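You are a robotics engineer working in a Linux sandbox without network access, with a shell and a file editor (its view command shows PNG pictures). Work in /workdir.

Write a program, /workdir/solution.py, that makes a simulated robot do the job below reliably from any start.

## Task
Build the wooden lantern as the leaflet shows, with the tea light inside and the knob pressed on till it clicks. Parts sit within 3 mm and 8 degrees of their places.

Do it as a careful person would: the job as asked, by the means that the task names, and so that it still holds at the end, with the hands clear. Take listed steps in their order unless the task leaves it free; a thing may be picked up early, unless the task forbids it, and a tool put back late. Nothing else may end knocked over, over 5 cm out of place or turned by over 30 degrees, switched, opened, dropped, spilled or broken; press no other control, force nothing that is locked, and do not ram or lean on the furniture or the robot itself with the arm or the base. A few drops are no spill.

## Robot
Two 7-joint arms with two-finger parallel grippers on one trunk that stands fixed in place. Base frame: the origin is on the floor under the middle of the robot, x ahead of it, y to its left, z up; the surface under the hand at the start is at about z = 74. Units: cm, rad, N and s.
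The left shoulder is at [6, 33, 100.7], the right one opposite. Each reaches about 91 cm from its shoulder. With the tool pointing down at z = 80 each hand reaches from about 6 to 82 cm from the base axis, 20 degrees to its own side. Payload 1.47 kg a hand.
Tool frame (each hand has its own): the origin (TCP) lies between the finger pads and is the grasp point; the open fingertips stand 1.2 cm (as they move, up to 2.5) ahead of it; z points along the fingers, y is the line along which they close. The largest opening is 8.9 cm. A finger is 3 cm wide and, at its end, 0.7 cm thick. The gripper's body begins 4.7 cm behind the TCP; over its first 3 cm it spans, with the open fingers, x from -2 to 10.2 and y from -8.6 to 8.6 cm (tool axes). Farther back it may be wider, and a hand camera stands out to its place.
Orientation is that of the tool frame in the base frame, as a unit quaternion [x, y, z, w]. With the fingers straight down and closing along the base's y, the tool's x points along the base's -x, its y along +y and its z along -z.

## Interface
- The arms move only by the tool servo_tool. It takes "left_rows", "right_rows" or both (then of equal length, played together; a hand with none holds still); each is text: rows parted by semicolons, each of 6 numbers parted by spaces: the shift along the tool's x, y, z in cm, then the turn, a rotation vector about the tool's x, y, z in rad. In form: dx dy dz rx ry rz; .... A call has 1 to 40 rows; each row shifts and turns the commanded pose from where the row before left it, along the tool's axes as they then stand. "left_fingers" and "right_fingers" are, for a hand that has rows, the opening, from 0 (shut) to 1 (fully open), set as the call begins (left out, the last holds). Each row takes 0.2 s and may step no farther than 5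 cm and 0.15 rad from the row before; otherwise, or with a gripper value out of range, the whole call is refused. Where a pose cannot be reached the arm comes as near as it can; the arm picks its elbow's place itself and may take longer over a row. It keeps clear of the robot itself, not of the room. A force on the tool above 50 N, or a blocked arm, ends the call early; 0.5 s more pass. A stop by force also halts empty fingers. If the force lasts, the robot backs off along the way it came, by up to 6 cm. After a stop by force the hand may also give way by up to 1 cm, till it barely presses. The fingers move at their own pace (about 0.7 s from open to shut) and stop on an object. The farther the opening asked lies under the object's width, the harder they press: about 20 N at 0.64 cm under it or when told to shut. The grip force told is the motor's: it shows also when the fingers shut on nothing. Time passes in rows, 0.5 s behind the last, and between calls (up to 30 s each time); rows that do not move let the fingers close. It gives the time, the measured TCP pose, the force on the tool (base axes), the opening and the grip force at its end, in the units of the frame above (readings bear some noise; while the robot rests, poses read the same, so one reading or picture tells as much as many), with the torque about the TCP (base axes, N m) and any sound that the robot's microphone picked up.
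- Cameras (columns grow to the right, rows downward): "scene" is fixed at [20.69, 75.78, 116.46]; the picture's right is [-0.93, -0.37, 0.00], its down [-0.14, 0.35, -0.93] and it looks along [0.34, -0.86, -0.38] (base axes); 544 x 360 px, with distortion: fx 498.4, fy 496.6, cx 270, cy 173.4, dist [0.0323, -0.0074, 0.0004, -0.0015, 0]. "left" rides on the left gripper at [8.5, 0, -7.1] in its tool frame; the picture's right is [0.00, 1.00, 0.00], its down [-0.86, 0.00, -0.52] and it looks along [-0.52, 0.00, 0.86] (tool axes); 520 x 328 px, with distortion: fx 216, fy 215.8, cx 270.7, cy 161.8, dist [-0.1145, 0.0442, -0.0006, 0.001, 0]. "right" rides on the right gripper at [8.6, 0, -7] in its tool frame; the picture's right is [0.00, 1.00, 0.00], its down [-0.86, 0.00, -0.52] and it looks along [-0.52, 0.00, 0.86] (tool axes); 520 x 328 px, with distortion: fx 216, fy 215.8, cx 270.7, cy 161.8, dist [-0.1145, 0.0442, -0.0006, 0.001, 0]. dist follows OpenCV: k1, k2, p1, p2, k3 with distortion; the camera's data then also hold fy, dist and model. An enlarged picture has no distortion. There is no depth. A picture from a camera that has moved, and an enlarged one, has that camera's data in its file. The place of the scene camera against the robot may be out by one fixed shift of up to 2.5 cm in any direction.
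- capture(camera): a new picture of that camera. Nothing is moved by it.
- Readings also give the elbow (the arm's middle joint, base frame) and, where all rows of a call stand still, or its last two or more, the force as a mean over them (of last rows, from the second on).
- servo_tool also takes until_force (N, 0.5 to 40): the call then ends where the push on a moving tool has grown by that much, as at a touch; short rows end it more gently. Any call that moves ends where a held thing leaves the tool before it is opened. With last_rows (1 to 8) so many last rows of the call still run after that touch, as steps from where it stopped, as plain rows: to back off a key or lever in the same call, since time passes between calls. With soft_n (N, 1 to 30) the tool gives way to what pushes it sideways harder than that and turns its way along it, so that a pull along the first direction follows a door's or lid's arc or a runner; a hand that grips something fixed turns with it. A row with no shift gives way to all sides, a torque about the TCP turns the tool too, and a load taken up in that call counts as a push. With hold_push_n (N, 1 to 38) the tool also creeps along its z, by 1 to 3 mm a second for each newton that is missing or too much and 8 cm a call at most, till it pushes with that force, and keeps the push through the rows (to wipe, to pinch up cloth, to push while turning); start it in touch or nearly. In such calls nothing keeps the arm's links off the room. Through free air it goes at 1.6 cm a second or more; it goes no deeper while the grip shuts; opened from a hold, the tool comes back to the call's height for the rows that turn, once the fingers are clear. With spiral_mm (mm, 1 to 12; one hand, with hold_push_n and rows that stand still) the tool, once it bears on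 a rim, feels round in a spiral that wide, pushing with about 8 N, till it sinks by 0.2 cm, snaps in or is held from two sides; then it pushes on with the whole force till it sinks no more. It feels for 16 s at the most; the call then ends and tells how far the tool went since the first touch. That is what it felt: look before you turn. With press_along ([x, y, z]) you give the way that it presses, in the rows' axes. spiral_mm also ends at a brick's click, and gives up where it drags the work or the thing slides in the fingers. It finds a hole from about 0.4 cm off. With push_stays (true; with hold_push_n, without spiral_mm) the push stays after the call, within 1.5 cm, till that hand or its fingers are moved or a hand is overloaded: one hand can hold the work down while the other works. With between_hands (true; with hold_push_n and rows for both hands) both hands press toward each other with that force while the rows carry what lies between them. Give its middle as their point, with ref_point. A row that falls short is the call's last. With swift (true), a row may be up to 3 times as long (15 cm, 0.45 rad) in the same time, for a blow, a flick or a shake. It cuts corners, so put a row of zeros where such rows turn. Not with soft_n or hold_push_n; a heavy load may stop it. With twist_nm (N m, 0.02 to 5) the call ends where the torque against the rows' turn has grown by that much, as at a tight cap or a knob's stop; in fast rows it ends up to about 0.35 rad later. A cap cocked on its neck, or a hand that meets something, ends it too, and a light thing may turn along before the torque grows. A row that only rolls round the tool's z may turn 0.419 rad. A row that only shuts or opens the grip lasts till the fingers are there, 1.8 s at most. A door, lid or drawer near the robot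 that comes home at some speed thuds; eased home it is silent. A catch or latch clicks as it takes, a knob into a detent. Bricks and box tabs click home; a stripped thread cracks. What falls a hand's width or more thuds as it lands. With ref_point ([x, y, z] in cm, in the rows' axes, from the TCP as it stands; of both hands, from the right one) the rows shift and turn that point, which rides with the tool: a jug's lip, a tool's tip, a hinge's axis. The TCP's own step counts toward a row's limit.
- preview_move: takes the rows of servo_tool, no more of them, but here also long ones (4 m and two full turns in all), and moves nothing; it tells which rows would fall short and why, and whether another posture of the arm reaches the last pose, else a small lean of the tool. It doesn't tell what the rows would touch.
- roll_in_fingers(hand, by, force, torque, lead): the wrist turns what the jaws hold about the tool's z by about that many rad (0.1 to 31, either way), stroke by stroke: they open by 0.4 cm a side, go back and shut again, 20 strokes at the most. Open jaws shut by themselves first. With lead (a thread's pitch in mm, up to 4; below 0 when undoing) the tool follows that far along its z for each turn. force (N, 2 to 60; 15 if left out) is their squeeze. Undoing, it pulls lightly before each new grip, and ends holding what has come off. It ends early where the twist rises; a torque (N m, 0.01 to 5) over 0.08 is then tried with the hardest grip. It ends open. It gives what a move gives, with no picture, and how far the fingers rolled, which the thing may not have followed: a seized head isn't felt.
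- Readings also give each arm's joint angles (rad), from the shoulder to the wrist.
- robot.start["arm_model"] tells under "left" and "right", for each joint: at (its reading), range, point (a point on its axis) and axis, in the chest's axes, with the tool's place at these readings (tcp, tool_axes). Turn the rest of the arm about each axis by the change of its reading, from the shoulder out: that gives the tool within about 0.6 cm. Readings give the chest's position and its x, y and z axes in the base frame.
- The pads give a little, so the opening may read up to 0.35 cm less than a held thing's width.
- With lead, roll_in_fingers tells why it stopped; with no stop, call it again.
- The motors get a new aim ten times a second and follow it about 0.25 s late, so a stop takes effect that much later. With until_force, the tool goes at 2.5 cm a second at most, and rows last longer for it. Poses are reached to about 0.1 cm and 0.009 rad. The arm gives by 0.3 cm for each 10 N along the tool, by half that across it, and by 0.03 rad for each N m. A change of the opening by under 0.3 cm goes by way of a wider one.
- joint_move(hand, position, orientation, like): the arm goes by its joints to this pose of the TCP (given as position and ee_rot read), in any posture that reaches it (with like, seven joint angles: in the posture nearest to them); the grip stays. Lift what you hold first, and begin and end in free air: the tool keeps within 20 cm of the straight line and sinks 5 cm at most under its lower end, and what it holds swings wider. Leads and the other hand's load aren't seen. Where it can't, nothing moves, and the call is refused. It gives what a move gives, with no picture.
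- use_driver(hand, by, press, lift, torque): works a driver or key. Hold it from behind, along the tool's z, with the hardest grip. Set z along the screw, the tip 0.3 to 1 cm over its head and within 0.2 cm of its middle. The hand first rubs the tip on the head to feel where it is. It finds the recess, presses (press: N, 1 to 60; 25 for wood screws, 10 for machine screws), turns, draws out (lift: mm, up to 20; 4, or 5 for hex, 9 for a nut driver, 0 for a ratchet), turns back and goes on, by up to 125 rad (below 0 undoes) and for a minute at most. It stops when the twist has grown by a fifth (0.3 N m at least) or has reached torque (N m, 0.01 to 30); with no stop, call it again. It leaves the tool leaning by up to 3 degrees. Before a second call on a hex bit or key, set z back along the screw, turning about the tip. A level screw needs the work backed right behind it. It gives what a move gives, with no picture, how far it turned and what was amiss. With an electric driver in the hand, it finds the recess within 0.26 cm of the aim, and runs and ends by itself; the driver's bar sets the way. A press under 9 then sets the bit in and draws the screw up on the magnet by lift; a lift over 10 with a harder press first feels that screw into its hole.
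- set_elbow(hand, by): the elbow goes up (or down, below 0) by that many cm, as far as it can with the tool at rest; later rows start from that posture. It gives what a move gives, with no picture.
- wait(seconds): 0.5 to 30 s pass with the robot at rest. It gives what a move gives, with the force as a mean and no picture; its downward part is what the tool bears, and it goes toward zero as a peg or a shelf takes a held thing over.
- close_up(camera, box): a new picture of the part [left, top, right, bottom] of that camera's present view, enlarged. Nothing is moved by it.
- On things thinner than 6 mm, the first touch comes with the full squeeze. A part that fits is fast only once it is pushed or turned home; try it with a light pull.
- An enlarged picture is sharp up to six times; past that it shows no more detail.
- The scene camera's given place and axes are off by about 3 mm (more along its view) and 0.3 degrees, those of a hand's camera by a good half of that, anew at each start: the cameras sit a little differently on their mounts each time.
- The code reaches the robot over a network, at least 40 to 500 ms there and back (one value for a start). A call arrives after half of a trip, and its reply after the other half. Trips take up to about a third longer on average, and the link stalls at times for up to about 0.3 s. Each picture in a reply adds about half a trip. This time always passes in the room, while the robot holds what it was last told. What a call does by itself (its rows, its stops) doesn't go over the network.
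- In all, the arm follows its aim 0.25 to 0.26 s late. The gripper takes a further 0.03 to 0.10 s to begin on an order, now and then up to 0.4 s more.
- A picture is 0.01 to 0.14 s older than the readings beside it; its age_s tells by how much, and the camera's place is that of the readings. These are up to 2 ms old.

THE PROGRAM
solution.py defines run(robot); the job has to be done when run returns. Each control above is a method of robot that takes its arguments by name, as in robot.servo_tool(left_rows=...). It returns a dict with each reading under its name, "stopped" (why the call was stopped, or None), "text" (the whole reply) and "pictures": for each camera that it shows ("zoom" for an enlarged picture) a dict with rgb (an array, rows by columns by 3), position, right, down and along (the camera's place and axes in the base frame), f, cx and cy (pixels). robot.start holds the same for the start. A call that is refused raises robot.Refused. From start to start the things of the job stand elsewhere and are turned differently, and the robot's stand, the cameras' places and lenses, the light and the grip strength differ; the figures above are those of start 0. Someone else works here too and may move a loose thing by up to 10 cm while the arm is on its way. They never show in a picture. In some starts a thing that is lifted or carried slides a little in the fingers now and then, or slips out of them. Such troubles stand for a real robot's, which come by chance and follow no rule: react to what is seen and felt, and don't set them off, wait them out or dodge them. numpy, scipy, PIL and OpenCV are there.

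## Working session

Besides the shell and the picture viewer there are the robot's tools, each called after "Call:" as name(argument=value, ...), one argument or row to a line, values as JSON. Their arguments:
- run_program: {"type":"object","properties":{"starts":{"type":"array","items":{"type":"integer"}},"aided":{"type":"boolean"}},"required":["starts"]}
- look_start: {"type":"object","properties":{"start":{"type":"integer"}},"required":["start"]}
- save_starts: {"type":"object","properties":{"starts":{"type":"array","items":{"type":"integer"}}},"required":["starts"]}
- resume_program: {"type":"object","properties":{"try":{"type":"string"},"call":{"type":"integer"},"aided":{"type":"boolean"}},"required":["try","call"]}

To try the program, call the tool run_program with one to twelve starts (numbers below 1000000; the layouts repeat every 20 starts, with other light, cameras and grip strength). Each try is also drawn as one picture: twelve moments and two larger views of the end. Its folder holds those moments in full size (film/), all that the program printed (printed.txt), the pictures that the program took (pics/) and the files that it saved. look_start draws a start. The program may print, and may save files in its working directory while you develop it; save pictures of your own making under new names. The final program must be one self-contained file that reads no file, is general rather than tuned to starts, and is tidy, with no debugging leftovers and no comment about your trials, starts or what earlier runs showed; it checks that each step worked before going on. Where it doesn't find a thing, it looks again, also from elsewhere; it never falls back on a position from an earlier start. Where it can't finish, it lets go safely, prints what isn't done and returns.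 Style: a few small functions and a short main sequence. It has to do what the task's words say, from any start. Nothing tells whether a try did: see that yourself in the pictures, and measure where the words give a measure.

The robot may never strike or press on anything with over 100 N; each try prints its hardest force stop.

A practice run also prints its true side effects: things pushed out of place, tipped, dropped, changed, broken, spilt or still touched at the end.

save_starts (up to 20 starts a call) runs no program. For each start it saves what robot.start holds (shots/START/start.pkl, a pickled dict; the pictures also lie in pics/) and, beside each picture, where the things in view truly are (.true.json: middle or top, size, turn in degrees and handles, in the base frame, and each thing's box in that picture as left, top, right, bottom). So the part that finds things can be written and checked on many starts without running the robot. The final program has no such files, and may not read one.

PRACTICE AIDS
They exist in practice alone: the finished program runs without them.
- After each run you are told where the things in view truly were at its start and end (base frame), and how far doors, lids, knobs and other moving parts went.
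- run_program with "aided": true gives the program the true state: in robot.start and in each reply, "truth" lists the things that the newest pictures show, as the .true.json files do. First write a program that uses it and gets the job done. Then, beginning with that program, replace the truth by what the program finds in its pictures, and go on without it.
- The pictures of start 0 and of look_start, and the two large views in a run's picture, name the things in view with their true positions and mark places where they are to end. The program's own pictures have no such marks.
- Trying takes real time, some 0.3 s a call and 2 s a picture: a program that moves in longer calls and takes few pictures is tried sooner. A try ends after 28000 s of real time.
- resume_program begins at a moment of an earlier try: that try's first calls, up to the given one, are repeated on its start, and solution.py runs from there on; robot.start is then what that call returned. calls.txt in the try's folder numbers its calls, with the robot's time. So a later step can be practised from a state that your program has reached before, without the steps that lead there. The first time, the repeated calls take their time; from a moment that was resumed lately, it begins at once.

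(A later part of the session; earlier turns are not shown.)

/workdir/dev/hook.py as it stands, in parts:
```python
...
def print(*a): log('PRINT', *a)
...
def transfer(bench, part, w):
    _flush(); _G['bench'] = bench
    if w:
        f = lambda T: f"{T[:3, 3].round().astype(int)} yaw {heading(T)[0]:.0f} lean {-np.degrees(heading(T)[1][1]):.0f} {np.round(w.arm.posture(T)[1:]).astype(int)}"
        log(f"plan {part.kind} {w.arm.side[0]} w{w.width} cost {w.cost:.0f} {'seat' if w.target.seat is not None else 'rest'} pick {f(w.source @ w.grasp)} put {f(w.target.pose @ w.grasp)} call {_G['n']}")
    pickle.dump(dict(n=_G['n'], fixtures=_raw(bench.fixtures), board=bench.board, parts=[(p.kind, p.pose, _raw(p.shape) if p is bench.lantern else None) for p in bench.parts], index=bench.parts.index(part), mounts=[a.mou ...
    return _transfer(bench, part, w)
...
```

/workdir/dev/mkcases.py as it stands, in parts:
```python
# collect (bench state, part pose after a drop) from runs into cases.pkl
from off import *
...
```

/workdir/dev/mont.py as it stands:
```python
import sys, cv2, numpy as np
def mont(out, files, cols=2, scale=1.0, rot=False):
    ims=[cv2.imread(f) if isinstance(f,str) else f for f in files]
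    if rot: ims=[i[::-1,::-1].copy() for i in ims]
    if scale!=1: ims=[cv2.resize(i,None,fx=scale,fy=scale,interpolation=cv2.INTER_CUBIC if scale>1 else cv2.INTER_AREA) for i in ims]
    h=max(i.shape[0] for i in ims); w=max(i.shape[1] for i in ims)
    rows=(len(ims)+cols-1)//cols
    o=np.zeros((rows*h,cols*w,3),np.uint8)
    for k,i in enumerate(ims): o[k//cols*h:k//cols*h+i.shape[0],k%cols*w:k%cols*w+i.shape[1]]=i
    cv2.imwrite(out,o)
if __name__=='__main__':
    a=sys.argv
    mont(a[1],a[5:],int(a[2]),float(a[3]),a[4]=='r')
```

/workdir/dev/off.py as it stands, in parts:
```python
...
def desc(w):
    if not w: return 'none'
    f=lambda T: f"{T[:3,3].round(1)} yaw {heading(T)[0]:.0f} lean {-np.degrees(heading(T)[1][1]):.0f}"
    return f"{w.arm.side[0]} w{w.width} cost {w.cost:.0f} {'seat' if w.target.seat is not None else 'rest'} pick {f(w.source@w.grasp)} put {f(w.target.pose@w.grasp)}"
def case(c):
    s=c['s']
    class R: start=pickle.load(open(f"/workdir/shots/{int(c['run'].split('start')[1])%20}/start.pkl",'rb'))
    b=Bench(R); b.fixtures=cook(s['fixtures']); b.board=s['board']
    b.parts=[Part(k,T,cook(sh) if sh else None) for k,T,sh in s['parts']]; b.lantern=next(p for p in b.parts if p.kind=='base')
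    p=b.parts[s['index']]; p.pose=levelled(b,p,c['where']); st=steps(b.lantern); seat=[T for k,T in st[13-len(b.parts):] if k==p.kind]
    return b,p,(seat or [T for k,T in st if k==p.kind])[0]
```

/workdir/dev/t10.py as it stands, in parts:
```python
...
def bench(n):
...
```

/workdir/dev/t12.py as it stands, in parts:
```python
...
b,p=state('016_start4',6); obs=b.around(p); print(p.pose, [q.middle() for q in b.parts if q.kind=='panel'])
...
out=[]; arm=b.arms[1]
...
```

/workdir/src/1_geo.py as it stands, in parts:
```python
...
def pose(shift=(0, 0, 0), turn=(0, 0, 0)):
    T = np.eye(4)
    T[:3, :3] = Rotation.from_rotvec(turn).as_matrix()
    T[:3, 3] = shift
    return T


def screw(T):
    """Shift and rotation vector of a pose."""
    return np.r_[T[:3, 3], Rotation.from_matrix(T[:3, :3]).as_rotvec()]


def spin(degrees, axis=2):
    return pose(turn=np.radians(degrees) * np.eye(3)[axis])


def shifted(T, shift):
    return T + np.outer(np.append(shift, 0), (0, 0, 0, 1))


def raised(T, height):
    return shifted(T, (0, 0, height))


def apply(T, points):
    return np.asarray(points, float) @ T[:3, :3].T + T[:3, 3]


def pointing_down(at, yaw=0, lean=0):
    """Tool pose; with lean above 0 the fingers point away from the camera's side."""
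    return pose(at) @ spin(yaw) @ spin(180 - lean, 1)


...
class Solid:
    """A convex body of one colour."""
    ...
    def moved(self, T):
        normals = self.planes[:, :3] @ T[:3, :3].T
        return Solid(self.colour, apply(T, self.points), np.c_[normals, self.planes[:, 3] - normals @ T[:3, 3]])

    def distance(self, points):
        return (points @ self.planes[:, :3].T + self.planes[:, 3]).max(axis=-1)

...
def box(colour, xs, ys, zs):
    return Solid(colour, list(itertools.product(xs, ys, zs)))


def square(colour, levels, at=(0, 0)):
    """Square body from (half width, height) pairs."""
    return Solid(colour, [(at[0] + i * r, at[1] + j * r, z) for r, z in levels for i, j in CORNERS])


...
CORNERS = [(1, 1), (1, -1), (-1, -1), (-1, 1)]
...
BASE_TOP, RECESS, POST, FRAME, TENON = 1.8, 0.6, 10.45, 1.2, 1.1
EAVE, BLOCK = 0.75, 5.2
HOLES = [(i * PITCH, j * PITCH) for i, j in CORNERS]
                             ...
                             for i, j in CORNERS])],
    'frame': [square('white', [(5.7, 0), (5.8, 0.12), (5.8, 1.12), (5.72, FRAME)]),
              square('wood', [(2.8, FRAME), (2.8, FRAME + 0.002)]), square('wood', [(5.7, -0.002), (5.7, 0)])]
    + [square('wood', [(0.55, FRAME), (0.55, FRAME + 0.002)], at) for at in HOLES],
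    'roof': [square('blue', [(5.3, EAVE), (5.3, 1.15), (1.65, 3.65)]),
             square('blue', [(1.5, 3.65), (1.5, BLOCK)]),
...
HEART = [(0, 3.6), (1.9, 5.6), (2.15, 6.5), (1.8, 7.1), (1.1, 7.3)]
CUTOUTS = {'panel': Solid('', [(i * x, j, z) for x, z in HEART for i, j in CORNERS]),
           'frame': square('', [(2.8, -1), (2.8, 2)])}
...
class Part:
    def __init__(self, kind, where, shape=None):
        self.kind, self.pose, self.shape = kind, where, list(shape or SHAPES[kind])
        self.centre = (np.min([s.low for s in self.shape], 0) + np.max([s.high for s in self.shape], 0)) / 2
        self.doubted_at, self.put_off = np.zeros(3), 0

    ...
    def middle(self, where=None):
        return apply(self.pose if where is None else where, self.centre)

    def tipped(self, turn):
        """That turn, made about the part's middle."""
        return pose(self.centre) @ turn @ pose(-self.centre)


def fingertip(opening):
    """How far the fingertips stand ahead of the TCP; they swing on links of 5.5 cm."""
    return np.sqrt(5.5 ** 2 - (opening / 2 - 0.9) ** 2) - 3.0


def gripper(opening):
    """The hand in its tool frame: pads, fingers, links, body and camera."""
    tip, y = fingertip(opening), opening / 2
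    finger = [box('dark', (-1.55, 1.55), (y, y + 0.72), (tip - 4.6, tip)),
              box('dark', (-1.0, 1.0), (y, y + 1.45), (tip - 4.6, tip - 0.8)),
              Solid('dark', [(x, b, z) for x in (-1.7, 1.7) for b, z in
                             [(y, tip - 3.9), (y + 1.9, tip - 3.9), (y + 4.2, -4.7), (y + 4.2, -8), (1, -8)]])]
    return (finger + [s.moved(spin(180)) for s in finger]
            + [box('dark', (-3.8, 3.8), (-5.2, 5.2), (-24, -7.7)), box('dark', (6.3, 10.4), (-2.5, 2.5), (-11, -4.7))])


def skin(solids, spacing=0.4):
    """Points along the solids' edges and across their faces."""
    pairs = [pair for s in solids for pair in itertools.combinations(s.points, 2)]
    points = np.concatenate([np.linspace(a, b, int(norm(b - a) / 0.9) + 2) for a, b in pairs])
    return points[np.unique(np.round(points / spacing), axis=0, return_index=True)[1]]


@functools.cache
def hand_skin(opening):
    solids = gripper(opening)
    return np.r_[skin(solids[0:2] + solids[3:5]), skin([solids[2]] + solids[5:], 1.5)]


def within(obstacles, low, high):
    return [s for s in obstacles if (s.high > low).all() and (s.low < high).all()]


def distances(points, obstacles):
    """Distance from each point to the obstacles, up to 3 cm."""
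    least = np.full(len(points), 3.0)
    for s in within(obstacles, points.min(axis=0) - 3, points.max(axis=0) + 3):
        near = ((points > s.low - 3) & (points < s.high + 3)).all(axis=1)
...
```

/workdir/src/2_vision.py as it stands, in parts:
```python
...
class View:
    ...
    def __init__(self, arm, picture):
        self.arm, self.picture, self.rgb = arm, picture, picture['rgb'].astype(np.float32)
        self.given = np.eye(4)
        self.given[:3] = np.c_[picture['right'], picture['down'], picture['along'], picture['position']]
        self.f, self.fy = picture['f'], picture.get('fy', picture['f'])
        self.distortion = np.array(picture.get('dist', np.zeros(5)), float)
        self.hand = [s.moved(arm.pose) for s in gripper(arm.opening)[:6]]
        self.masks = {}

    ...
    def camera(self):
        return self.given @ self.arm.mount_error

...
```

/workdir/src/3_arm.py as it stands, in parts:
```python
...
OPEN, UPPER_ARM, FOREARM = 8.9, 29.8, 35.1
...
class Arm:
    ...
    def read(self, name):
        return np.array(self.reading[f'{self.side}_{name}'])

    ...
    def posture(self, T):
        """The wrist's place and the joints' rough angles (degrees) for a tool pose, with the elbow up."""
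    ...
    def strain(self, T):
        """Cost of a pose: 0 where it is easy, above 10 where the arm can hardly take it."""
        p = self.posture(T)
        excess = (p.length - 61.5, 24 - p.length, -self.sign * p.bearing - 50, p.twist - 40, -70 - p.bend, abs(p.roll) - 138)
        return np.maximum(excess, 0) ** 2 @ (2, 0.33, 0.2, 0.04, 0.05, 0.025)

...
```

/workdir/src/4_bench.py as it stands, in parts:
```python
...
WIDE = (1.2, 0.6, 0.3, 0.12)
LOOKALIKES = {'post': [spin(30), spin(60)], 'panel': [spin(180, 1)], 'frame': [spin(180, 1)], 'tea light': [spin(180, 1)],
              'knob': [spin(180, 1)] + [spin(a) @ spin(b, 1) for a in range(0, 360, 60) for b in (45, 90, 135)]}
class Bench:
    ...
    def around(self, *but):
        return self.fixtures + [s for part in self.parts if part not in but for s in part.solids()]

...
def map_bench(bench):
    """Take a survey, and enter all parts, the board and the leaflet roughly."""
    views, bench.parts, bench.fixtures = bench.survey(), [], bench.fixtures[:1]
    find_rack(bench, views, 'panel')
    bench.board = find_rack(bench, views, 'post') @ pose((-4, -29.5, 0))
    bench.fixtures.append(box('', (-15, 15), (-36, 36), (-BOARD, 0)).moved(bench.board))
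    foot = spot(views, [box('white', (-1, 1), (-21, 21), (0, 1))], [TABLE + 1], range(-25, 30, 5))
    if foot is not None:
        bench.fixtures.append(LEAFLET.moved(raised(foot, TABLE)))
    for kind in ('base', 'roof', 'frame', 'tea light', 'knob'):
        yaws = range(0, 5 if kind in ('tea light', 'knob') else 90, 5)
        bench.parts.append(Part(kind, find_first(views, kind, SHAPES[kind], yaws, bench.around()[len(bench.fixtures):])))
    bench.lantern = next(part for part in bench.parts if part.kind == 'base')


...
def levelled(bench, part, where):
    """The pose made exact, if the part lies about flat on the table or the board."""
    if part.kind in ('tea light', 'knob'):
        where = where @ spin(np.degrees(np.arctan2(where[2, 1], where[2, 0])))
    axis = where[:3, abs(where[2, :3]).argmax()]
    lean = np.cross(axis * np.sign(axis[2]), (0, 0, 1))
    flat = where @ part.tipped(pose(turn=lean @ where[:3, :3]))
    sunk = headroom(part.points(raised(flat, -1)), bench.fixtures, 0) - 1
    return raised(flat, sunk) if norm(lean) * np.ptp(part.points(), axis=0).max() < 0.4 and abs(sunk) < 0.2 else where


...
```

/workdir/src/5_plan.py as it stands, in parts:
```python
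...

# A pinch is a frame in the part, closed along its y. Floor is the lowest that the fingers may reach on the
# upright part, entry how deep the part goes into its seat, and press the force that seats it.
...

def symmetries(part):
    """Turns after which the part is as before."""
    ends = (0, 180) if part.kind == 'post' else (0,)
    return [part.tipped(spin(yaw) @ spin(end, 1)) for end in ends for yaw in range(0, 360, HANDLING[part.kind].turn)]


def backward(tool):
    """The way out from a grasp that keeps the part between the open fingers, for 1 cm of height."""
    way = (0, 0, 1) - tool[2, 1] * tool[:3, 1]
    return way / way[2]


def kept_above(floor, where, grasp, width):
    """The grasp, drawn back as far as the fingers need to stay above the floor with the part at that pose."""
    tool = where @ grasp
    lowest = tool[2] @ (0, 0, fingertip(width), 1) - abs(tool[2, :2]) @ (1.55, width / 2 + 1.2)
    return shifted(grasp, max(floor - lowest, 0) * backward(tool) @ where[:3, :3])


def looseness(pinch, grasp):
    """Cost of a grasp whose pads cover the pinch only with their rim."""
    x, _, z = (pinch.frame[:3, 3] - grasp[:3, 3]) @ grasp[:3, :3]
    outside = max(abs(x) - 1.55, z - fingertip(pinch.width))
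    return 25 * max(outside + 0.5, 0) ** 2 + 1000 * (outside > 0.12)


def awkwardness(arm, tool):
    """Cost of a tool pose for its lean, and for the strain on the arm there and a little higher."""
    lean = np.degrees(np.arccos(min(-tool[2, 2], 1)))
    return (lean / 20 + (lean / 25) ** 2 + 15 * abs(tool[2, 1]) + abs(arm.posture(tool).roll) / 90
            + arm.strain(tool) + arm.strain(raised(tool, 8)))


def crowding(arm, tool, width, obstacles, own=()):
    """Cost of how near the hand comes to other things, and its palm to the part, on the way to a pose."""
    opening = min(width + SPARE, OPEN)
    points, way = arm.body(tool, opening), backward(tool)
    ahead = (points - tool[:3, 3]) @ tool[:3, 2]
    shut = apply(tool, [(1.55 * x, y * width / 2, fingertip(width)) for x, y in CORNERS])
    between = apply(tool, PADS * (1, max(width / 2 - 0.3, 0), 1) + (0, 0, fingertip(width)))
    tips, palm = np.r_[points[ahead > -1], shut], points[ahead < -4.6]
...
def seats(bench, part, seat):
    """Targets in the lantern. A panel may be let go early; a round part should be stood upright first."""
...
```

View /workdir/v/a.png

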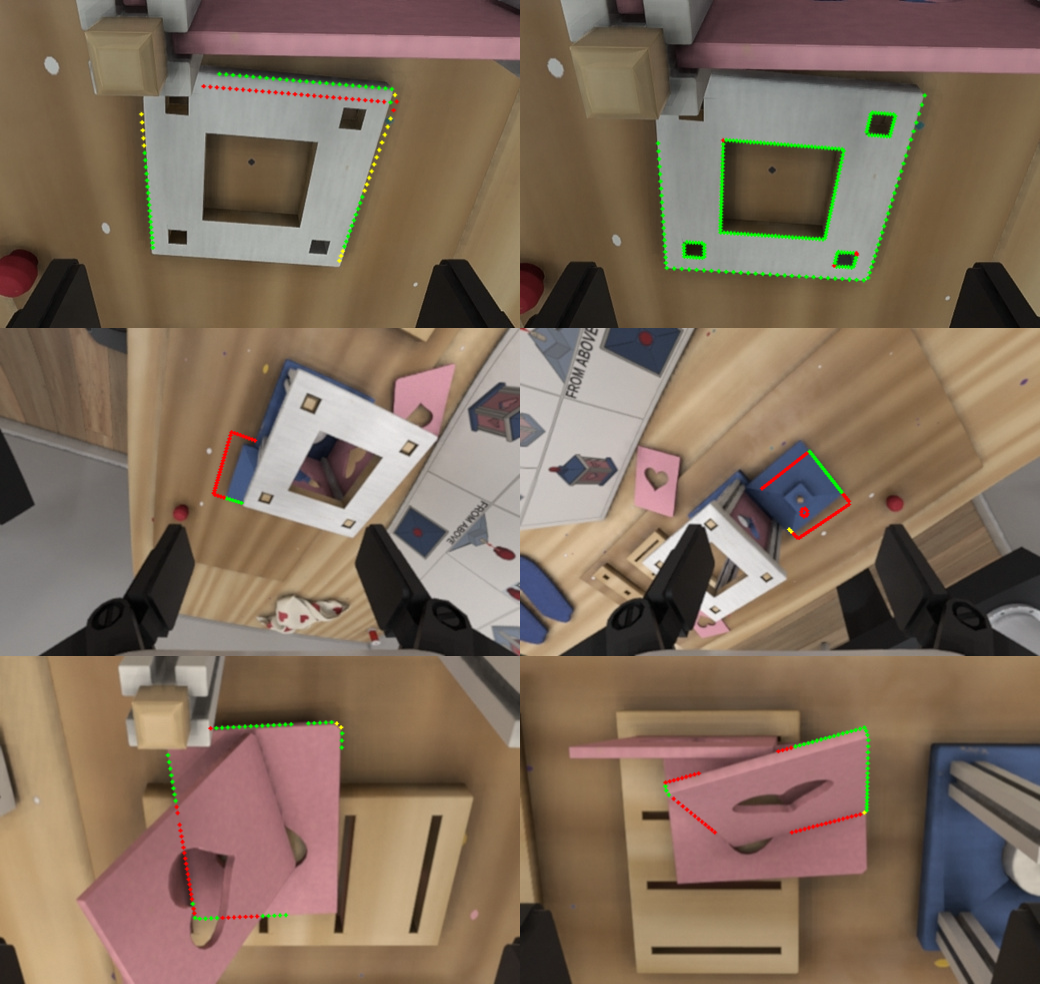

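```bash
cd /workdir; cp -r src src_v2
cat > dev/ed.py <<'E'
def sub(f,a,b):
    s=open('/workdir/src/'+f).read(); assert s.count(a)==1,(f,a[:60],s.count(a)); open('/workdir/src/'+f,'w').write(s.replace(a,b))
def between(f,a,b,new):
    s=open('/workdir/src/'+f).read(); i=s.index(a); j=s.index(b,i+1) if b else len(s); open('/workdir/src/'+f,'w').write(s[:i]+new+s[j:])
E
python3 - <<'E'
import sys; sys.path.insert(0,'dev')
from ed import *
between('1_geo.py',"    'frame': [square('white'","    'roof': [square('blue'","""    'frame': [square('white', [(5.7, 0), (5.8, 0.12), (5.8, 1.08), (5.7, FRAME)])]
    + [square('wood', [(r, -0.002), (r, FRAME + 0.002)], at) for r, at in [(2.8, (0, 0))] + [(0.55, at) for at in HOLES]],
""")
sub('1_geo.py',"self.doubted_at, self.put_off = np.zeros(3), 0","self.doubted_at, self.put_off, self.failures = np.zeros(3), 0, []")
between('1_geo.py','def gripper(','def skin(','''@functools.cache
def gripper(opening):
    """The hand in its tool frame: pads, fingers, links, palm, body and camera."""
    tip, y = fingertip(opening), opening / 2
    finger = [box('dark', (-1.55, 1.55), (y, y + 0.72), (tip - 4.6, tip)),
              box('dark', (-1.0, 1.0), (y, y + 1.45), (tip - 4.6, tip - 0.8)),
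              Solid('dark', [(x, b, z) for x in (-1.7, 1.7) for b, z in
                             [(y, tip - 3.9), (y + 1.9, tip - 3.9), (y + 4.2, -4.7), (y + 4.2, -8), (1, -8)]])]
    return (finger + [s.moved(spin(180)) for s in finger]
            + [box('dark', (-2, 2), (-3.2, 3.2), (-7.7, -4.6)), box('dark', (-3.8, 3.8), (-5.2, 5.2), (-24, -7.7)),
               box('dark', (6.3, 10.4), (-2.5, 2.5), (-11, -4.7))])


''')
sub('4_bench.py',"'panel': [spin(180, 1)], 'frame': [spin(180, 1)], 'tea light'","'panel': [spin(180, 1)], 'tea light'")
sub('4_bench.py',"abs(sunk) < 0.2 else","abs(sunk) < 0.35 else")
between('5_plan.py','def symmetries(',None,'''def symmetries(part):
    """Turns after which the part is as before."""
    ends = (0, 180) if part.kind in REVERSIBLE else (0,)
    return [part.tipped(spin(yaw) @ spin(end, 1)) for end in ends for yaw in range(0, 360, HANDLING[part.kind].turn)]


def backward(tool):
    """The way out from a grasp that keeps the part between the open fingers, for 1 cm of height."""
    way = (0, 0, 1) - tool[2, 1] * tool[:3, 1]
    return way / way[2]


def kept_above(floor, where, grasp, width):
    """The grasp, drawn back as far as the fingers need to stay above the floor with the part at that pose."""
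    tool = where @ grasp
    lowest = tool[2] @ (0, 0, fingertip(width), 1) - abs(tool[2, :2]) @ (1.55, width / 2 + 0.75)
    return shifted(grasp, max(floor - lowest, 0) * backward(tool) @ where[:3, :3])


def looseness(pinch, grasp):
    """Cost of a grasp whose pads cover the pinch only with their rim."""
    x, _, z = (pinch.frame[:3, 3] - grasp[:3, 3]) @ grasp[:3, :3]
    outside = max(abs(x) - 1.55, z - fingertip(pinch.width))
    return 25 * max(outside + 0.5, 0) ** 2 + 1000 * (outside > 0.12)


def awkwardness(arm, tool):
    """Cost of a tool pose for its lean, and for the strain on the arm there and on the way out."""
    lean = np.degrees(np.arccos(min(-tool[2, 2], 1)))
    return (lean / 20 + (lean / 25) ** 2 + 15 * abs(tool[2, 1]) + abs(arm.posture(tool).roll) / 90
            + arm.strain(tool) + arm.strain(shifted(tool, 8 * backward(tool))))


def nearness(tool, opening, corners):
    """How near the corners come to the hand."""
    return distances(apply(inv(tool), corners), gripper(opening)).min()


def crowding(arm, tool, width, obstacles, own):
    """Cost of how near the hand comes to other things, and its palm to the part's own points, on the way to a pose."""
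    opening = min(width + SPARE, OPEN)
    points, way = arm.body(tool, opening), backward(tool)
    ahead = (points - tool[:3, 3]) @ tool[:3, 2]
    shut = apply(tool, [(1.55 * x, y * width / 2, fingertip(width)) for x, y in CORNERS])
    between = apply(tool, PADS * (1, max(width / 2 - 0.3, 0), 1) + (0, 0, fingertip(width)))
    tips, corners = np.r_[points[ahead > -1], shut], np.concatenate([s.points for s in obstacles])
    body = distances(points[ahead <= -1], obstacles).min()
    gaps = [distances(tips, obstacles).min(), distances(tips + way, obstacles).min(), body, body,
            distances(points + 5 * way, obstacles).min(), nearness(tool, opening, np.r_[corners, corners - 2 * way]),
            distances(apply(inv(tool), np.r_[own, own - 4 * way]), gripper(opening)[6:]).min()]
    cost = np.maximum((0, 0.8, 0.6, 2, 2, 0.35, 0.7) - np.array(gaps), 0) ** 2 @ (3000, 30, 500, 8, 10, 1200, 400)
    return cost + 500 * (distances(between, obstacles).min() < -0.05)


def cheapest(options, complete, limit):
    """The option that costs least once it is completed, or None. Completing never lowers an option's cost."""
    best = None
    for option in sorted(options, key=lambda option: option.cost):
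        if option.cost < limit and (option := complete(option, limit)) and option.cost < limit:
            best, limit = option, option.cost
    return best


class Planner:
    """Weighs the ways to bring one part to its seat, as things stand."""

    def __init__(self, bench, part, seat):
        self.bench, self.part, self.handling = bench, part, HANDLING[part.kind]
        self.obstacles, self.skin, self.known = bench.around(part), skin(part.shape, 1.0), {}
        self.seats = []
        for yaw, short in itertools.product(range(0, 360, self.handling.turn), self.handling.releases):
            where = raised(bench.lantern.pose @ seat @ spin(yaw), short)
            self.seats.append(Target(3 * short, where, where[2, 3] + self.handling.floor, seat @ spin(yaw)))

    def risk(self, way, where):
        """Cost of crowding, and of having failed before, with the part at that pose."""
        tool = where @ way.grasp
        key = (way.arm, way.pinch.width, tool.round(2).tobytes())
        if key not in self.known:
            apart = [norm(screw(inv(T) @ tool) / (2, 2, 2, 0.3, 0.3, 0.3)) for arm, T in self.part.failures if arm is way.arm]
            cost = crowding(way.arm, tool, way.pinch.width, self.obstacles, apply(where, self.skin))
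            self.known[key] = cost + 1000 * (cost > 120) + 40 * np.exp(-np.square(apart)).sum()
        return self.known[key]

    def holds(self, where, pinches, sides):
        """For each grasp, the ways to take the part with it from where it lies."""
        floor, sources = self.part.points(where)[:, 2].min(), [where @ T for T in symmetries(self.part)]
        for arm, pinch, lean, side in itertools.product(self.bench.arms, pinches, np.arange(-180, 180, 7.5), sides):
            plain = pinch.frame @ pointing_down((0, 0, 0), 0, lean) @ pose((side, 0, DEPTH - fingertip(pinch.width)))
            grasps = [(T, kept_above(floor, T, plain, pinch.width)) for T in sources if (T @ plain)[2, 2] < -STEEPEST]
            cost = pinch.cost + 8 * abs(side) + 3 * (arm is not self.bench.arm)
            ways = [Plan(cost + awkwardness(arm, T @ grasp), arm, pinch, grasp, T, None)
                    for T, grasp in grasps if looseness(pinch, grasp) < 100]
            if ways:
                yield Choice(min(way.cost for way in ways), ways)

    def easiest(self, where, targets, pinches, sides=(0,), onward=lambda target: 0):
        """The plan that costs least, all told, to bring the part from that pose to one of the targets."""
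        def at_source(way, limit):
            return way._replace(cost=way.cost + self.risk(way, way.source))

        def at_target(way, limit):
            cost = way.cost + awkwardness(way.arm, way.target.pose @ way.grasp)
            cost += self.risk(way, way.target.pose) if cost < limit else 0
            return way._replace(cost=cost + (onward(way.target) if cost < limit else 0))

        def complete(choice, limit):
            ends = [t for t in targets if (t.pose @ choice.ways[0].grasp)[2, 2] < -STEEPEST]
            way = ends and cheapest(choice.ways, at_source, limit - min(t.cost for t in ends))
            grasps = [(t, kept_above(t.floor, t.pose, way.grasp, way.pinch.width)) for t in ends if way]
            return cheapest([way._replace(cost=way.cost + t.cost + looseness(way.pinch, grasp), grasp=grasp, target=t)
                             for t, grasp in grasps], at_target, limit)

        return cheapest(self.holds(where, pinches, sides), complete, DEAREST)

    def direct(self, where, pinches, sides=(0,)):
        """The easiest plan straight to the seat. A round part goes in better once it has been stood upright."""
        tilt = np.degrees(np.arccos(np.clip(where[2, 2], -1, 1))) * (self.part.kind in ROUND)
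        return self.easiest(where, [t._replace(cost=t.cost + tilt) for t in self.seats], pinches, sides)

    def free_places(self):
        """Places on the board with room around them, some way apart."""
        things = self.obstacles + [square('', [(5.8, 0), (5.8, 18)]).moved(self.bench.lantern.pose)]
        spots = apply(self.bench.board, list(itertools.product(range(-10, 11, 2), range(-31, 32, 2), [0])))
        low, high = (np.min([s.distance(spots + (0, 0, z)) for s in things if s.high[2] > spots[0, 2] + z], axis=0)
                     for z in (0.5, 5))
        room, places = 2 * np.minimum(low, 8) + np.minimum(high, 14), []
        while len(places) < 7 and room.max() > 0:
            places.append(pose(spots[room.argmax()]))
            room[norm(spots - spots[room.argmax()], axis=1) < 9] = 0
        return places

    def rests(self):
        """Targets on the board, upright or lying, from which the part could be taken anew."""
        kind, targets = self.part.kind, []
        turns = [spin(yaw) for yaw in range(0, 360, 30) if kind not in ('post', 'panel')]
        turns += [spin(yaw) @ spin(-90, 1) @ spin(90) for yaw in range(0, 360, 45) if kind not in ('frame', 'roof')]
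        for place, turn in itertools.product(self.free_places(), turns):
            gap = 0.7 if kind == 'panel' else 0.15
            where = place @ pose((*-self.part.middle(turn)[:2], gap - self.part.points(turn)[:, 2].min())) @ turn
            if distances(apply(raised(where, 0.7 - gap), self.skin), self.obstacles).min() > 0.6:
                floor = place[2, 3] + 0.1 + self.handling.floor * (turn[2, 2] > 0.5)
                targets.append(Target(REGRIP, where, floor, None))
        return targets

    def detour(self):
        """The easiest plan to set the part down, counting what is then left to do."""
        outlook = {}

        def onward(rest):
            where = raised(rest.pose, self.bench.board[2, 3] - self.part.points(rest.pose)[:, 2].min())
            key = np.r_[self.part.middle(where), where[:3, 2]].round(1).tobytes()
            if key not in outlook:
                outlook[key] = self.direct(where, [pinch for pinch in self.handling.pinches if pinch.cost < 9])
            return outlook[key].cost if outlook[key] else DEAREST / 2

        return self.easiest(self.part.pose, self.rests(), self.handling.pinches, self.handling.sides, onward)

    def plan(self):
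        best = self.direct(self.part.pose, self.handling.pinches, self.handling.sides)
        if best and best.cost < REGRIP + 20:
            return best
        return min(filter(None, (best, self.detour())), key=lambda way: way.cost, default=None)
''')
between('5_plan.py','# A pinch is','def symmetries(','''# A pinch is a frame in the part, closed along its y; sides shift the pads across it. Turn is the step of the part's
# symmetry, floor the lowest that the fingers may reach on the upright part, entry how deep the part goes into its
# seat, releases are the heights over the seat at which it may be let go, and press is the force that seats it.
Pinch = collections.namedtuple('Pinch', 'frame width cost')
Handling = collections.namedtuple('Handling', 'pinches turn floor entry press sides releases', defaults=[(0,), (0,)])
HANDLING = {
    'tea light': Handling([Pinch(pose((0, 0, 1.35)), 3.8, 0)], 20, 0.95, RECESS, 2),
    'post': Handling([Pinch(pose((0, 0, z)), 1.8, cost) for z, cost in ((8.9, 0), (7.1, 6), (5.2, 12))],
                     90, 0, TENON, 7, (0, -0.8, 0.8)),
    'panel': Handling([Pinch(pose((0, 0, 9.15)), 0.4, 0)]
                      + [Pinch(pose((x, 0, z)), 0.4, 10) for x in (-2.6, 2.6) for z in (1.2, 5.2, 9.15)]
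                      + [Pinch(pose((0, 0, z)) @ spin(90), 7.3, cost) for z, cost in ((9.2, 8), (7.4, 9), (5.2, 12), (1.5, 15))],
                      180, 0, POST, 3, (0, -0.8, 0.8), (0, 3, 4.5)),
    'frame': Handling([Pinch(pose((0, y, 0.6)), 3.0, 0) for y in (-4.3, 4.3)], 90, 0.18, TENON, 7),
    'roof': Handling([Pinch(pose((0, 0, 4.55)), 3.0, 0)], 90, 3.8, EAVE, 4),
    'knob': Handling([Pinch(pose((0, 0, 1.4)), 2.48, 0)], 20, 0.25, 1.0, 32),
}
SPARE, DEPTH, STEEPEST = 2.0, 1.3, 0.42
REGRIP, DEAREST = 25, 500
PADS = np.array(list(itertools.product(np.linspace(-1.8, 1.8, 15), (-1, 1), np.linspace(-4.5, 0, 16))))
Target = collections.namedtuple('Target', 'cost pose floor seat')
Plan = collections.namedtuple('Plan', 'cost arm pinch grasp source target')
Choice = collections.namedtuple('Choice', 'cost ways')


''')
sub('1_geo.py',"CUTOUTS = {","ROUND, REVERSIBLE = ('tea light', 'knob'), ('post', 'frame')\nCUTOUTS = {")
s=open('src/4_bench.py').read().replace("in ('tea light', 'knob')","in ROUND"); open('src/4_bench.py','w').write(s)
sub('2_vision.py',"gripper(arm.opening)[:6]","gripper(arm.opening)[:6]")
E
sed -i 's/w{w.width}/w{w.pinch.width}/' dev/off.py dev/hook.py; nproc
cat > dev/t14.py <<'E'
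from off import *
from multiprocessing import Pool
C=pickle.load(open('cases.pkl','rb'))
def one(i):
    c=C[i]; b,p,seat=case(c); t=time.process_time(); out=f"{i} {c['run'][3:]:9} {p.kind:5} {p.middle().round().astype(int)} t{np.degrees(np.arccos(np.clip(p.pose[2,2],-1,1))):.0f}:"
    for k in range(4):
        w=Planner(b,p,seat).plan()
        if not w: out+=' NONE'; break
        f=lambda T: f"{np.round(w.arm.posture(T)[1:]).astype(int)}".replace('  ',' ').replace('  ',' ').replace('[ ','[')
        out+=f" {w.arm.side[0]}{w.pinch.width}/{w.cost:.0f}"+('s' if w.target.seat is not None else f"r{p.middle(w.target.pose)[:2].round().astype(int)}")
        if V: out+=f(w.source@w.grasp)+f(w.target.pose@w.grasp)
        if w.target.seat is not None: break
        p.pose=raised(w.target.pose,b.board[2,3]-p.points(w.target.pose)[:,2].min()); b.arm=w.arm
    return out+f" ({time.process_time()-t:.0f}s)"
V='v' in sys.argv; ids=[int(a) for a in sys.argv[1:] if a!='v'] or range(len(C))
with Pool(4) as P:
    for o in P.imap(one,ids): print(o,flush=True)
E
cd dev; OMP_NUM_THREADS=1 OPENBLAS_NUM_THREADS=1 timeout 570 python3 t14.py
```

```text
2
0 _start0   post  [48 33 81] t180: l1.8/3s (1s)
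1 _start0   panel [53 14 81] t20: r0.4/8s (1s)
2 _start4   panel [46 21 81] t27: r7.3/347r[ 54 -26] r7.3/290r[ 54 -26] r7.3/290r[ 54 -26] r7.3/290r[ 54 -26] (29s)
3 _start7   post  [53 10 82] t174: r1.8/17s (2s)
4 _start8   post  [53 19 76] t101: NONE (2s)
5 _start19  roof  [ 73 -28  78] t11: r3.0/3s (0s)
6 _start20  knob  [61 -5 76] t0: r2.48/0s (0s)
7 _start20  post  [50 23 82] t180: l1.8/7s (1s)
8 _start20  post  [51  8 78] t90: NONE (2s)
9 _start20  panel [46 21 81] t27: r7.3/359r[ 49 -28] r7.3/286r[ 49 -28] r7.3/286r[ 49 -28] r7.3/286r[ 49 -28] (41s)
10 _start20  panel [40 -7 75] t90: r7.3/317r[ 49 -28] r7.3/286r[ 49 -28] r7.3/286r[ 49 -28] r7.3/286r[ 49 -28] (31s)
11 _start20  panel [42 -5 75] t90: r7.3/321r[36 -2] r7.3/285r[36 -2] r7.3/285r[36 -2] r7.3/285r[36 -2] (30s)
12 _start20  panel [41 -7 75] t90: NONE (1s)
13 _start20  panel [49 14 79] t75: NONE (3s)
14 _start20  panel [53 16 76] t78: NONE (2s)
15 _start20  frame [ 54 -13  76] t0: r3.0/1s (0s)
16 _start20  roof  [ 40 -16  78] t0: r3.0/1s (0s)
17 _start21  post  [53 35 76] t99: NONE (2s)
18 _start21  post  [51 33 76] t104: NONE (2s)
19 _start21  post  [56 20 77] t92: NONE (2s)
20 _start21  panel [57  1 82] t2: r0.4/28s (6s)
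21 _start21  panel [57  6 79] t31: r0.4/75s (7s)
22 _start21  frame [ 53 -16  76] t174: NONE (1s)
23 _start21  roof  [54 -7 92] t0: r3.0/1s (0s)
24 _start22  tea light [ 41 -15  79] t1: r3.8/1s (0s)
25 _start22  panel [39  6 80] t3: r0.4/5s (1s)
26 _start22  panel [45 -4 79] t46: NONE (8s)
27 _start23  post  [75 21 75] t90: NONE (1s)
28 _start23  panel [54 13 80] t90: NONE (2s)
29 _start23  panel [47 16 76] t106: NONE (2s)
30 _start23  roof  [ 53 -15  78] t7: r3.0/2s (0s)
31 _start23  roof  [ 59 -20  77] t138: NONE (0s)
32 _start24  post  [42 33 81] t180: l1.8/3s (1s)
33 _start24  post  [47  1 78] t90: r1.8/34s (1s)
34 _start24  post  [53 24 77] t86: l1.8/73s (2s)
35 _start24  panel [38 10 75] t90: l7.3/289r[36  3] l7.3/285r[36  3] l7.3/285r[36  3] l7.3/285r[36  3] (31s)
36 _start24  roof  [ 48 -14  78] t0: r3.0/1s (0s)
37 _start24  roof  [ 47 -14  78] t0: r3.0/1s (0s)
38 _start26  post  [68  2 81] t180: r1.8/3s (1s)
39 _start26  panel [63  8 81] t0: r0.4/8s (1s)
40 _start26  panel [64  9 76] t90: l7.3/392r[ 52 -16] l7.3/285r[ 52 -16] l7.3/285r[ 52 -16] l7.3/285r[ 52 -16] (22s)
41 _start26  panel [78  0 75] t94: NONE (1s)
42 _start26  frame [ 65 -10  89] t0: r3.0/1s (0s)
43 _start26  roof  [ 63 -17  78] t8: r3.0/4s (0s)
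44 _start26  knob  [ 54 -29  76] t180: NONE (0s)
45 _start27  tea light [ 49 -14  79] t1: r3.8/1s (0s)
46 _start27  panel [50 -1 78] t50: r7.3/82s (5s)
47 _start27  panel [65 -3 76] t93: NONE (1s)
48 _start27  panel [56  1 76] t81: NONE (2s)
49 _start35  tea light [57  0 77] t0: r3.8/4s (1s)
50 _start35  post  [66  3 83] t180: r1.8/3s (1s)
51 _start35  panel [65 -1 80] t43: NONE (4s)
52 _start35  frame [ 69 -18  76] t0: r3.0/1s (0s)
```

```bash
cd /workdir; python3 - <<'E'
import sys; sys.path.insert(0,'dev')
from ed import *
sub('5_plan.py',"distances(between, obstacles).min() < -0.05","distances(between, [s for s in obstacles if s.colour not in ('', 'wood')]).min() < -0.05")
E
cd dev; sed -i 's/Pool(4)/Pool(2)/' t14.py; OMP_NUM_THREADS=1 OPENBLAS_NUM_THREADS=1 timeout 575 python3 t14.py 2 4 8 10 11 12 13 14 17 18 19 21 22 26 27 28 29 31 33 34 35 40 41 44 46 47 48 51
```

```text
2 _start4   panel [46 21 81] t27: l7.3/135r[36 22] r7.3/51s (17s)
4 _start8   post  [53 19 76] t101: l1.8/61s (1s)
8 _start20  post  [51  8 78] t90: NONE (2s)
10 _start20  panel [40 -7 75] t90: l7.3/43s (0s)
11 _start20  panel [42 -5 75] t90: l7.3/51s (4s)
12 _start20  panel [41 -7 75] t90: l7.3/60s (5s)
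13 _start20  panel [49 14 79] t75: NONE (3s)
14 _start20  panel [53 16 76] t78: NONE (2s)
17 _start21  post  [53 35 76] t99: l1.8/31s (1s)
18 _start21  post  [51 33 76] t104: l1.8/59s (1s)
19 _start21  post  [56 20 77] t92: NONE (2s)
21 _start21  panel [57  6 79] t31: r0.4/71s (7s)
22 _start21  frame [ 53 -16  76] t174: NONE (1s)
26 _start22  panel [45 -4 79] t46: NONE (7s)
27 _start23  post  [75 21 75] t90: l1.8/68s (1s)
28 _start23  panel [54 13 80] t90: NONE (2s)
29 _start23  panel [47 16 76] t106: l7.3/114s (6s)
31 _start23  roof  [ 59 -20  77] t138: NONE (0s)
33 _start24  post  [47  1 78] t90: r1.8/34s (1s)
34 _start24  post  [53 24 77] t86: l1.8/73s (1s)
35 _start24  panel [38 10 75] t90: r7.3/73s (8s)
40 _start26  panel [64  9 76] t90: l7.3/49s (2s)
41 _start26  panel [78  0 75] t94: NONE (1s)
44 _start26  knob  [ 54 -29  76] t180: NONE (0s)
46 _start27  panel [50 -1 78] t50: r7.3/82s (4s)
47 _start27  panel [65 -3 76] t93: NONE (1s)
48 _start27  panel [56  1 76] t81: r7.3/129r[ 43 -28] r7.3/40s (4s)
51 _start35  panel [65 -1 80] t43: NONE (4s)
```

```bash
cd /workdir/dev; cat > t15.py <<'E'
from off import *
import inspect
src=open('/workdir/src/5_plan.py').read(); a=src.index('def crowding('); b_=src.index('    cost = np.maximum((0')
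exec(src[a:b_].replace('def crowding','def gapsof')+"    return np.array(gaps+[distances(between, [s for s in obstacles if s.colour not in ('', 'wood')]).min()])[[0,1,2,4,5,6,7]]\n")
C=pickle.load(open('cases.pkl','rb'))
for i in map(int,sys.argv[1:]):
    b,p,seat=case(C[i]); P=Planner(b,p,seat); out=[]
    print(i,p.kind,p.middle(),'axis',p.pose[:3,2],'lantern',b.lantern.middle()[:2],'low',p.points()[:,2].min().round(2),'board',b.board[2,3].round(2))
    for ch in P.holds(p.pose,P.handling.pinches,P.handling.sides):
        for w in ch.ways:
            if w.cost<150: T=w.source@w.grasp; out.append((w.cost+crowding(w.arm,T,w.pinch.width,P.obstacles,apply(w.source,P.skin))+looseness(w.pinch,w.grasp),w,T))
    out.sort(key=lambda o:o[0])
    for c,w,T in out[:2]: print('  ',round(c),round(w.cost),w.arm.side[0],w.pinch.width,w.pinch.frame[:3,3],T[:3,2],gapsof(w.arm,T,w.pinch.width,P.obstacles,apply(w.source,P.skin)))
    print('   rests',len(P.rests()),[tuple(T[:2,3].round().astype(int).tolist()) for T in P.free_places()])
E
python3 t15.py 8 13 14 19 22 26 28 44 47 51
```

```text
8 post [51.06  8.44 77.61] axis [-0.47  0.88 -0.  ] lantern [49.69  3.49] low 76.69 board 74.9
   247 8 r 1.8 [0.  0.  7.1] [ 0.06 -0.12 -0.99] [0.32 0.91 0.14 0.91 0.07 3.   0.31]
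   249 10 l 1.8 [0.  0.  7.1] [ 0.06 -0.12 -0.99] [0.32 0.91 0.14 0.91 0.07 3.   0.31]
   rests 41 [(49, -28), (36, 8), (36, -2), (40, -12), (36, 24), (36, 34), (56, -20)]
13 panel [48.73 13.84 78.68] axis [0.43 0.86 0.27] lantern [49.83  3.53] low 74.77 board 74.9
   163 126 l 0.4 [-2.6  0.   5.2] [-0.7  -0.01 -0.72] [1.4  1.2  0.75 0.43 0.44 2.74 1.43]
   210 140 l 0.4 [-2.6  0.   5.2] [-0.68  0.12 -0.73] [2.02 2.22 0.3  1.92 0.3  2.81 2.01]
   rests 21 [(36, 24), (49, -28), (36, 8), (36, 34), (56, -20), (44, -16), (46, 28)]
14 panel [52.97 15.6  76.28] axis [0.28 0.94 0.2 ] lantern [50.02  3.8 ] low 74.92 board 74.9
   45 26 l 7.3 [0.  0.  1.5] [-0.08 -0.17 -0.98] [0.04 0.64 1.   1.29 0.71 2.81 0.59]
   46 28 r 7.3 [0.  0.  1.5] [-0.08 -0.17 -0.98] [0.04 0.64 1.   1.29 0.71 2.81 0.59]
   rests 16 [(49, -28), (36, 6), (36, 32), (56, 28), (46, 28), (56, -20), (44, -16)]
19 post [55.94 19.8  76.85] axis [-0.25 -0.97 -0.04] lantern [54.92 -1.64] low 75.76 board 74.9
   29 4 l 1.8 [0.  0.  8.9] [ 0.01  0.04 -1.  ] [0.47 0.74 0.58 1.08 0.62 3.   1.8 ]
   48 11 l 1.8 [0.  0.  8.9] [-0.03 -0.09 -1.  ] [-0.04  0.96  0.6   0.75  0.71  3.    1.03]
   rests 49 [(61, -33), (45, -21), (41, 1), (41, -9), (41, 19), (41, 29), (51, -29)]
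22 frame [ 53.18 -16.24  75.7 ] axis [ 0.01  0.1  -1.  ] lantern [55.   -1.63] low 74.53 board 74.9
   260 2 r 3.0 [0.  4.3 0.6] [ 0.14  0.09 -0.99] [-0.29  0.71  3.    3.    3.    3.    3.  ]
   260 2 r 3.0 [0.  4.3 0.6] [ 0.14  0.09 -0.99] [-0.29  0.71  3.    3.    3.    3.    3.  ]
   rests 36 [(55, -23), (61, -33), (41, 19), (45, -21), (41, 1), (41, -9), (41, 29)]
26 panel [45.36 -3.9  78.57] axis [ 0.53 -0.49  0.69] lantern [ 44.82 -11.21] low 74.8 board 74.89
   234 34 r 0.4 [-2.6   0.    9.15] [-0.53  0.49 -0.69] [ 0.28  0.3   0.23 -0.28  0.15  3.    0.13]
   448 10 r 7.3 [0.  0.  9.2] [ 0.19 -0.15 -0.97] [ 0.91  1.22  0.17  0.99 -0.16  3.    1.35]
   rests 46 [(31, -41), (35, -31), (31, 9), (41, -41), (31, -21), (31, -11), (31, 19)]
28 panel [54.25 12.86 79.71] axis [0.01 1.   0.  ] lantern [54.88 -1.39] low 76.25 board 74.92
   18 18 r 0.4 [2.6 0.  1.2] [ 0.39 -0.   -0.92] [2.23 2.23 2.09 2.24 2.09 3.   1.99]
   20 18 r 0.4 [2.6 0.  1.2] [ 0.38  0.13 -0.91] [2.07 2.07 1.58 2.08 1.41 3.   1.84]
   rests 30 [(59, -24), (41, 20), (41, 2), (59, -14), (41, 30), (41, -30), (41, -8)]
44 knob [ 53.81 -28.6   76.22] axis [-0. -0. -1.] lantern [65.15 -4.66] low 74.92 board 74.91
   0 0 r 2.48 [0.  0.  1.4] [-0. -0. -1.] [-0.  1.  3.  3.  3.  3.  3.]
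   0 0 r 2.48 [0.  0.  1.4] [-0. -0. -1.] [-0.  1.  3.  3.  3.  3.  3.]
   rests 120 [(52, -38), (52, -28), (62, -38), (62, -28), (72, -38), (72, -28), (51, 14)]
47 panel [64.84 -2.99 75.8 ] axis [ 0.08 -1.   -0.06] lantern [ 50.03 -11.49] low 73.98 board 74.86
   5198 22 r 7.3 [0.  0.  9.2] [ 0.36  0.08 -0.93] [-1.15 -0.35 -0.08 -0.38 -0.16  3.   -0.36]
   5199 23 r 7.3 [0.  0.  9.2] [ 0.36  0.08 -0.93] [-1.15 -0.35 -0.08 -0.38 -0.16  3.   -0.36]
   rests 40 [(37, -36), (43, -28), (36, 10), (36, -8), (36, -18), (36, 20), (57, -42)]
51 panel [65.24 -1.18 80.48] axis [0.68 0.03 0.73] lantern [64.79 -1.46] low 76.54 board 74.93
   565 16 r 7.3 [0.  0.  7.4] [ 0.04  0.   -1.  ] [-0.19 -0.2  -0.2  -0.2   0.32  2.84  0.27]
   570 20 l 7.3 [0.  0.  7.4] [ 0.04  0.   -1.  ] [-0.19 -0.2  -0.2  -0.2   0.32  2.84  0.27]
   rests 37 [(67, -32), (51, 20), (51, -10), (51, 0), (51, 30), (51, 10), (63, 24)]
```

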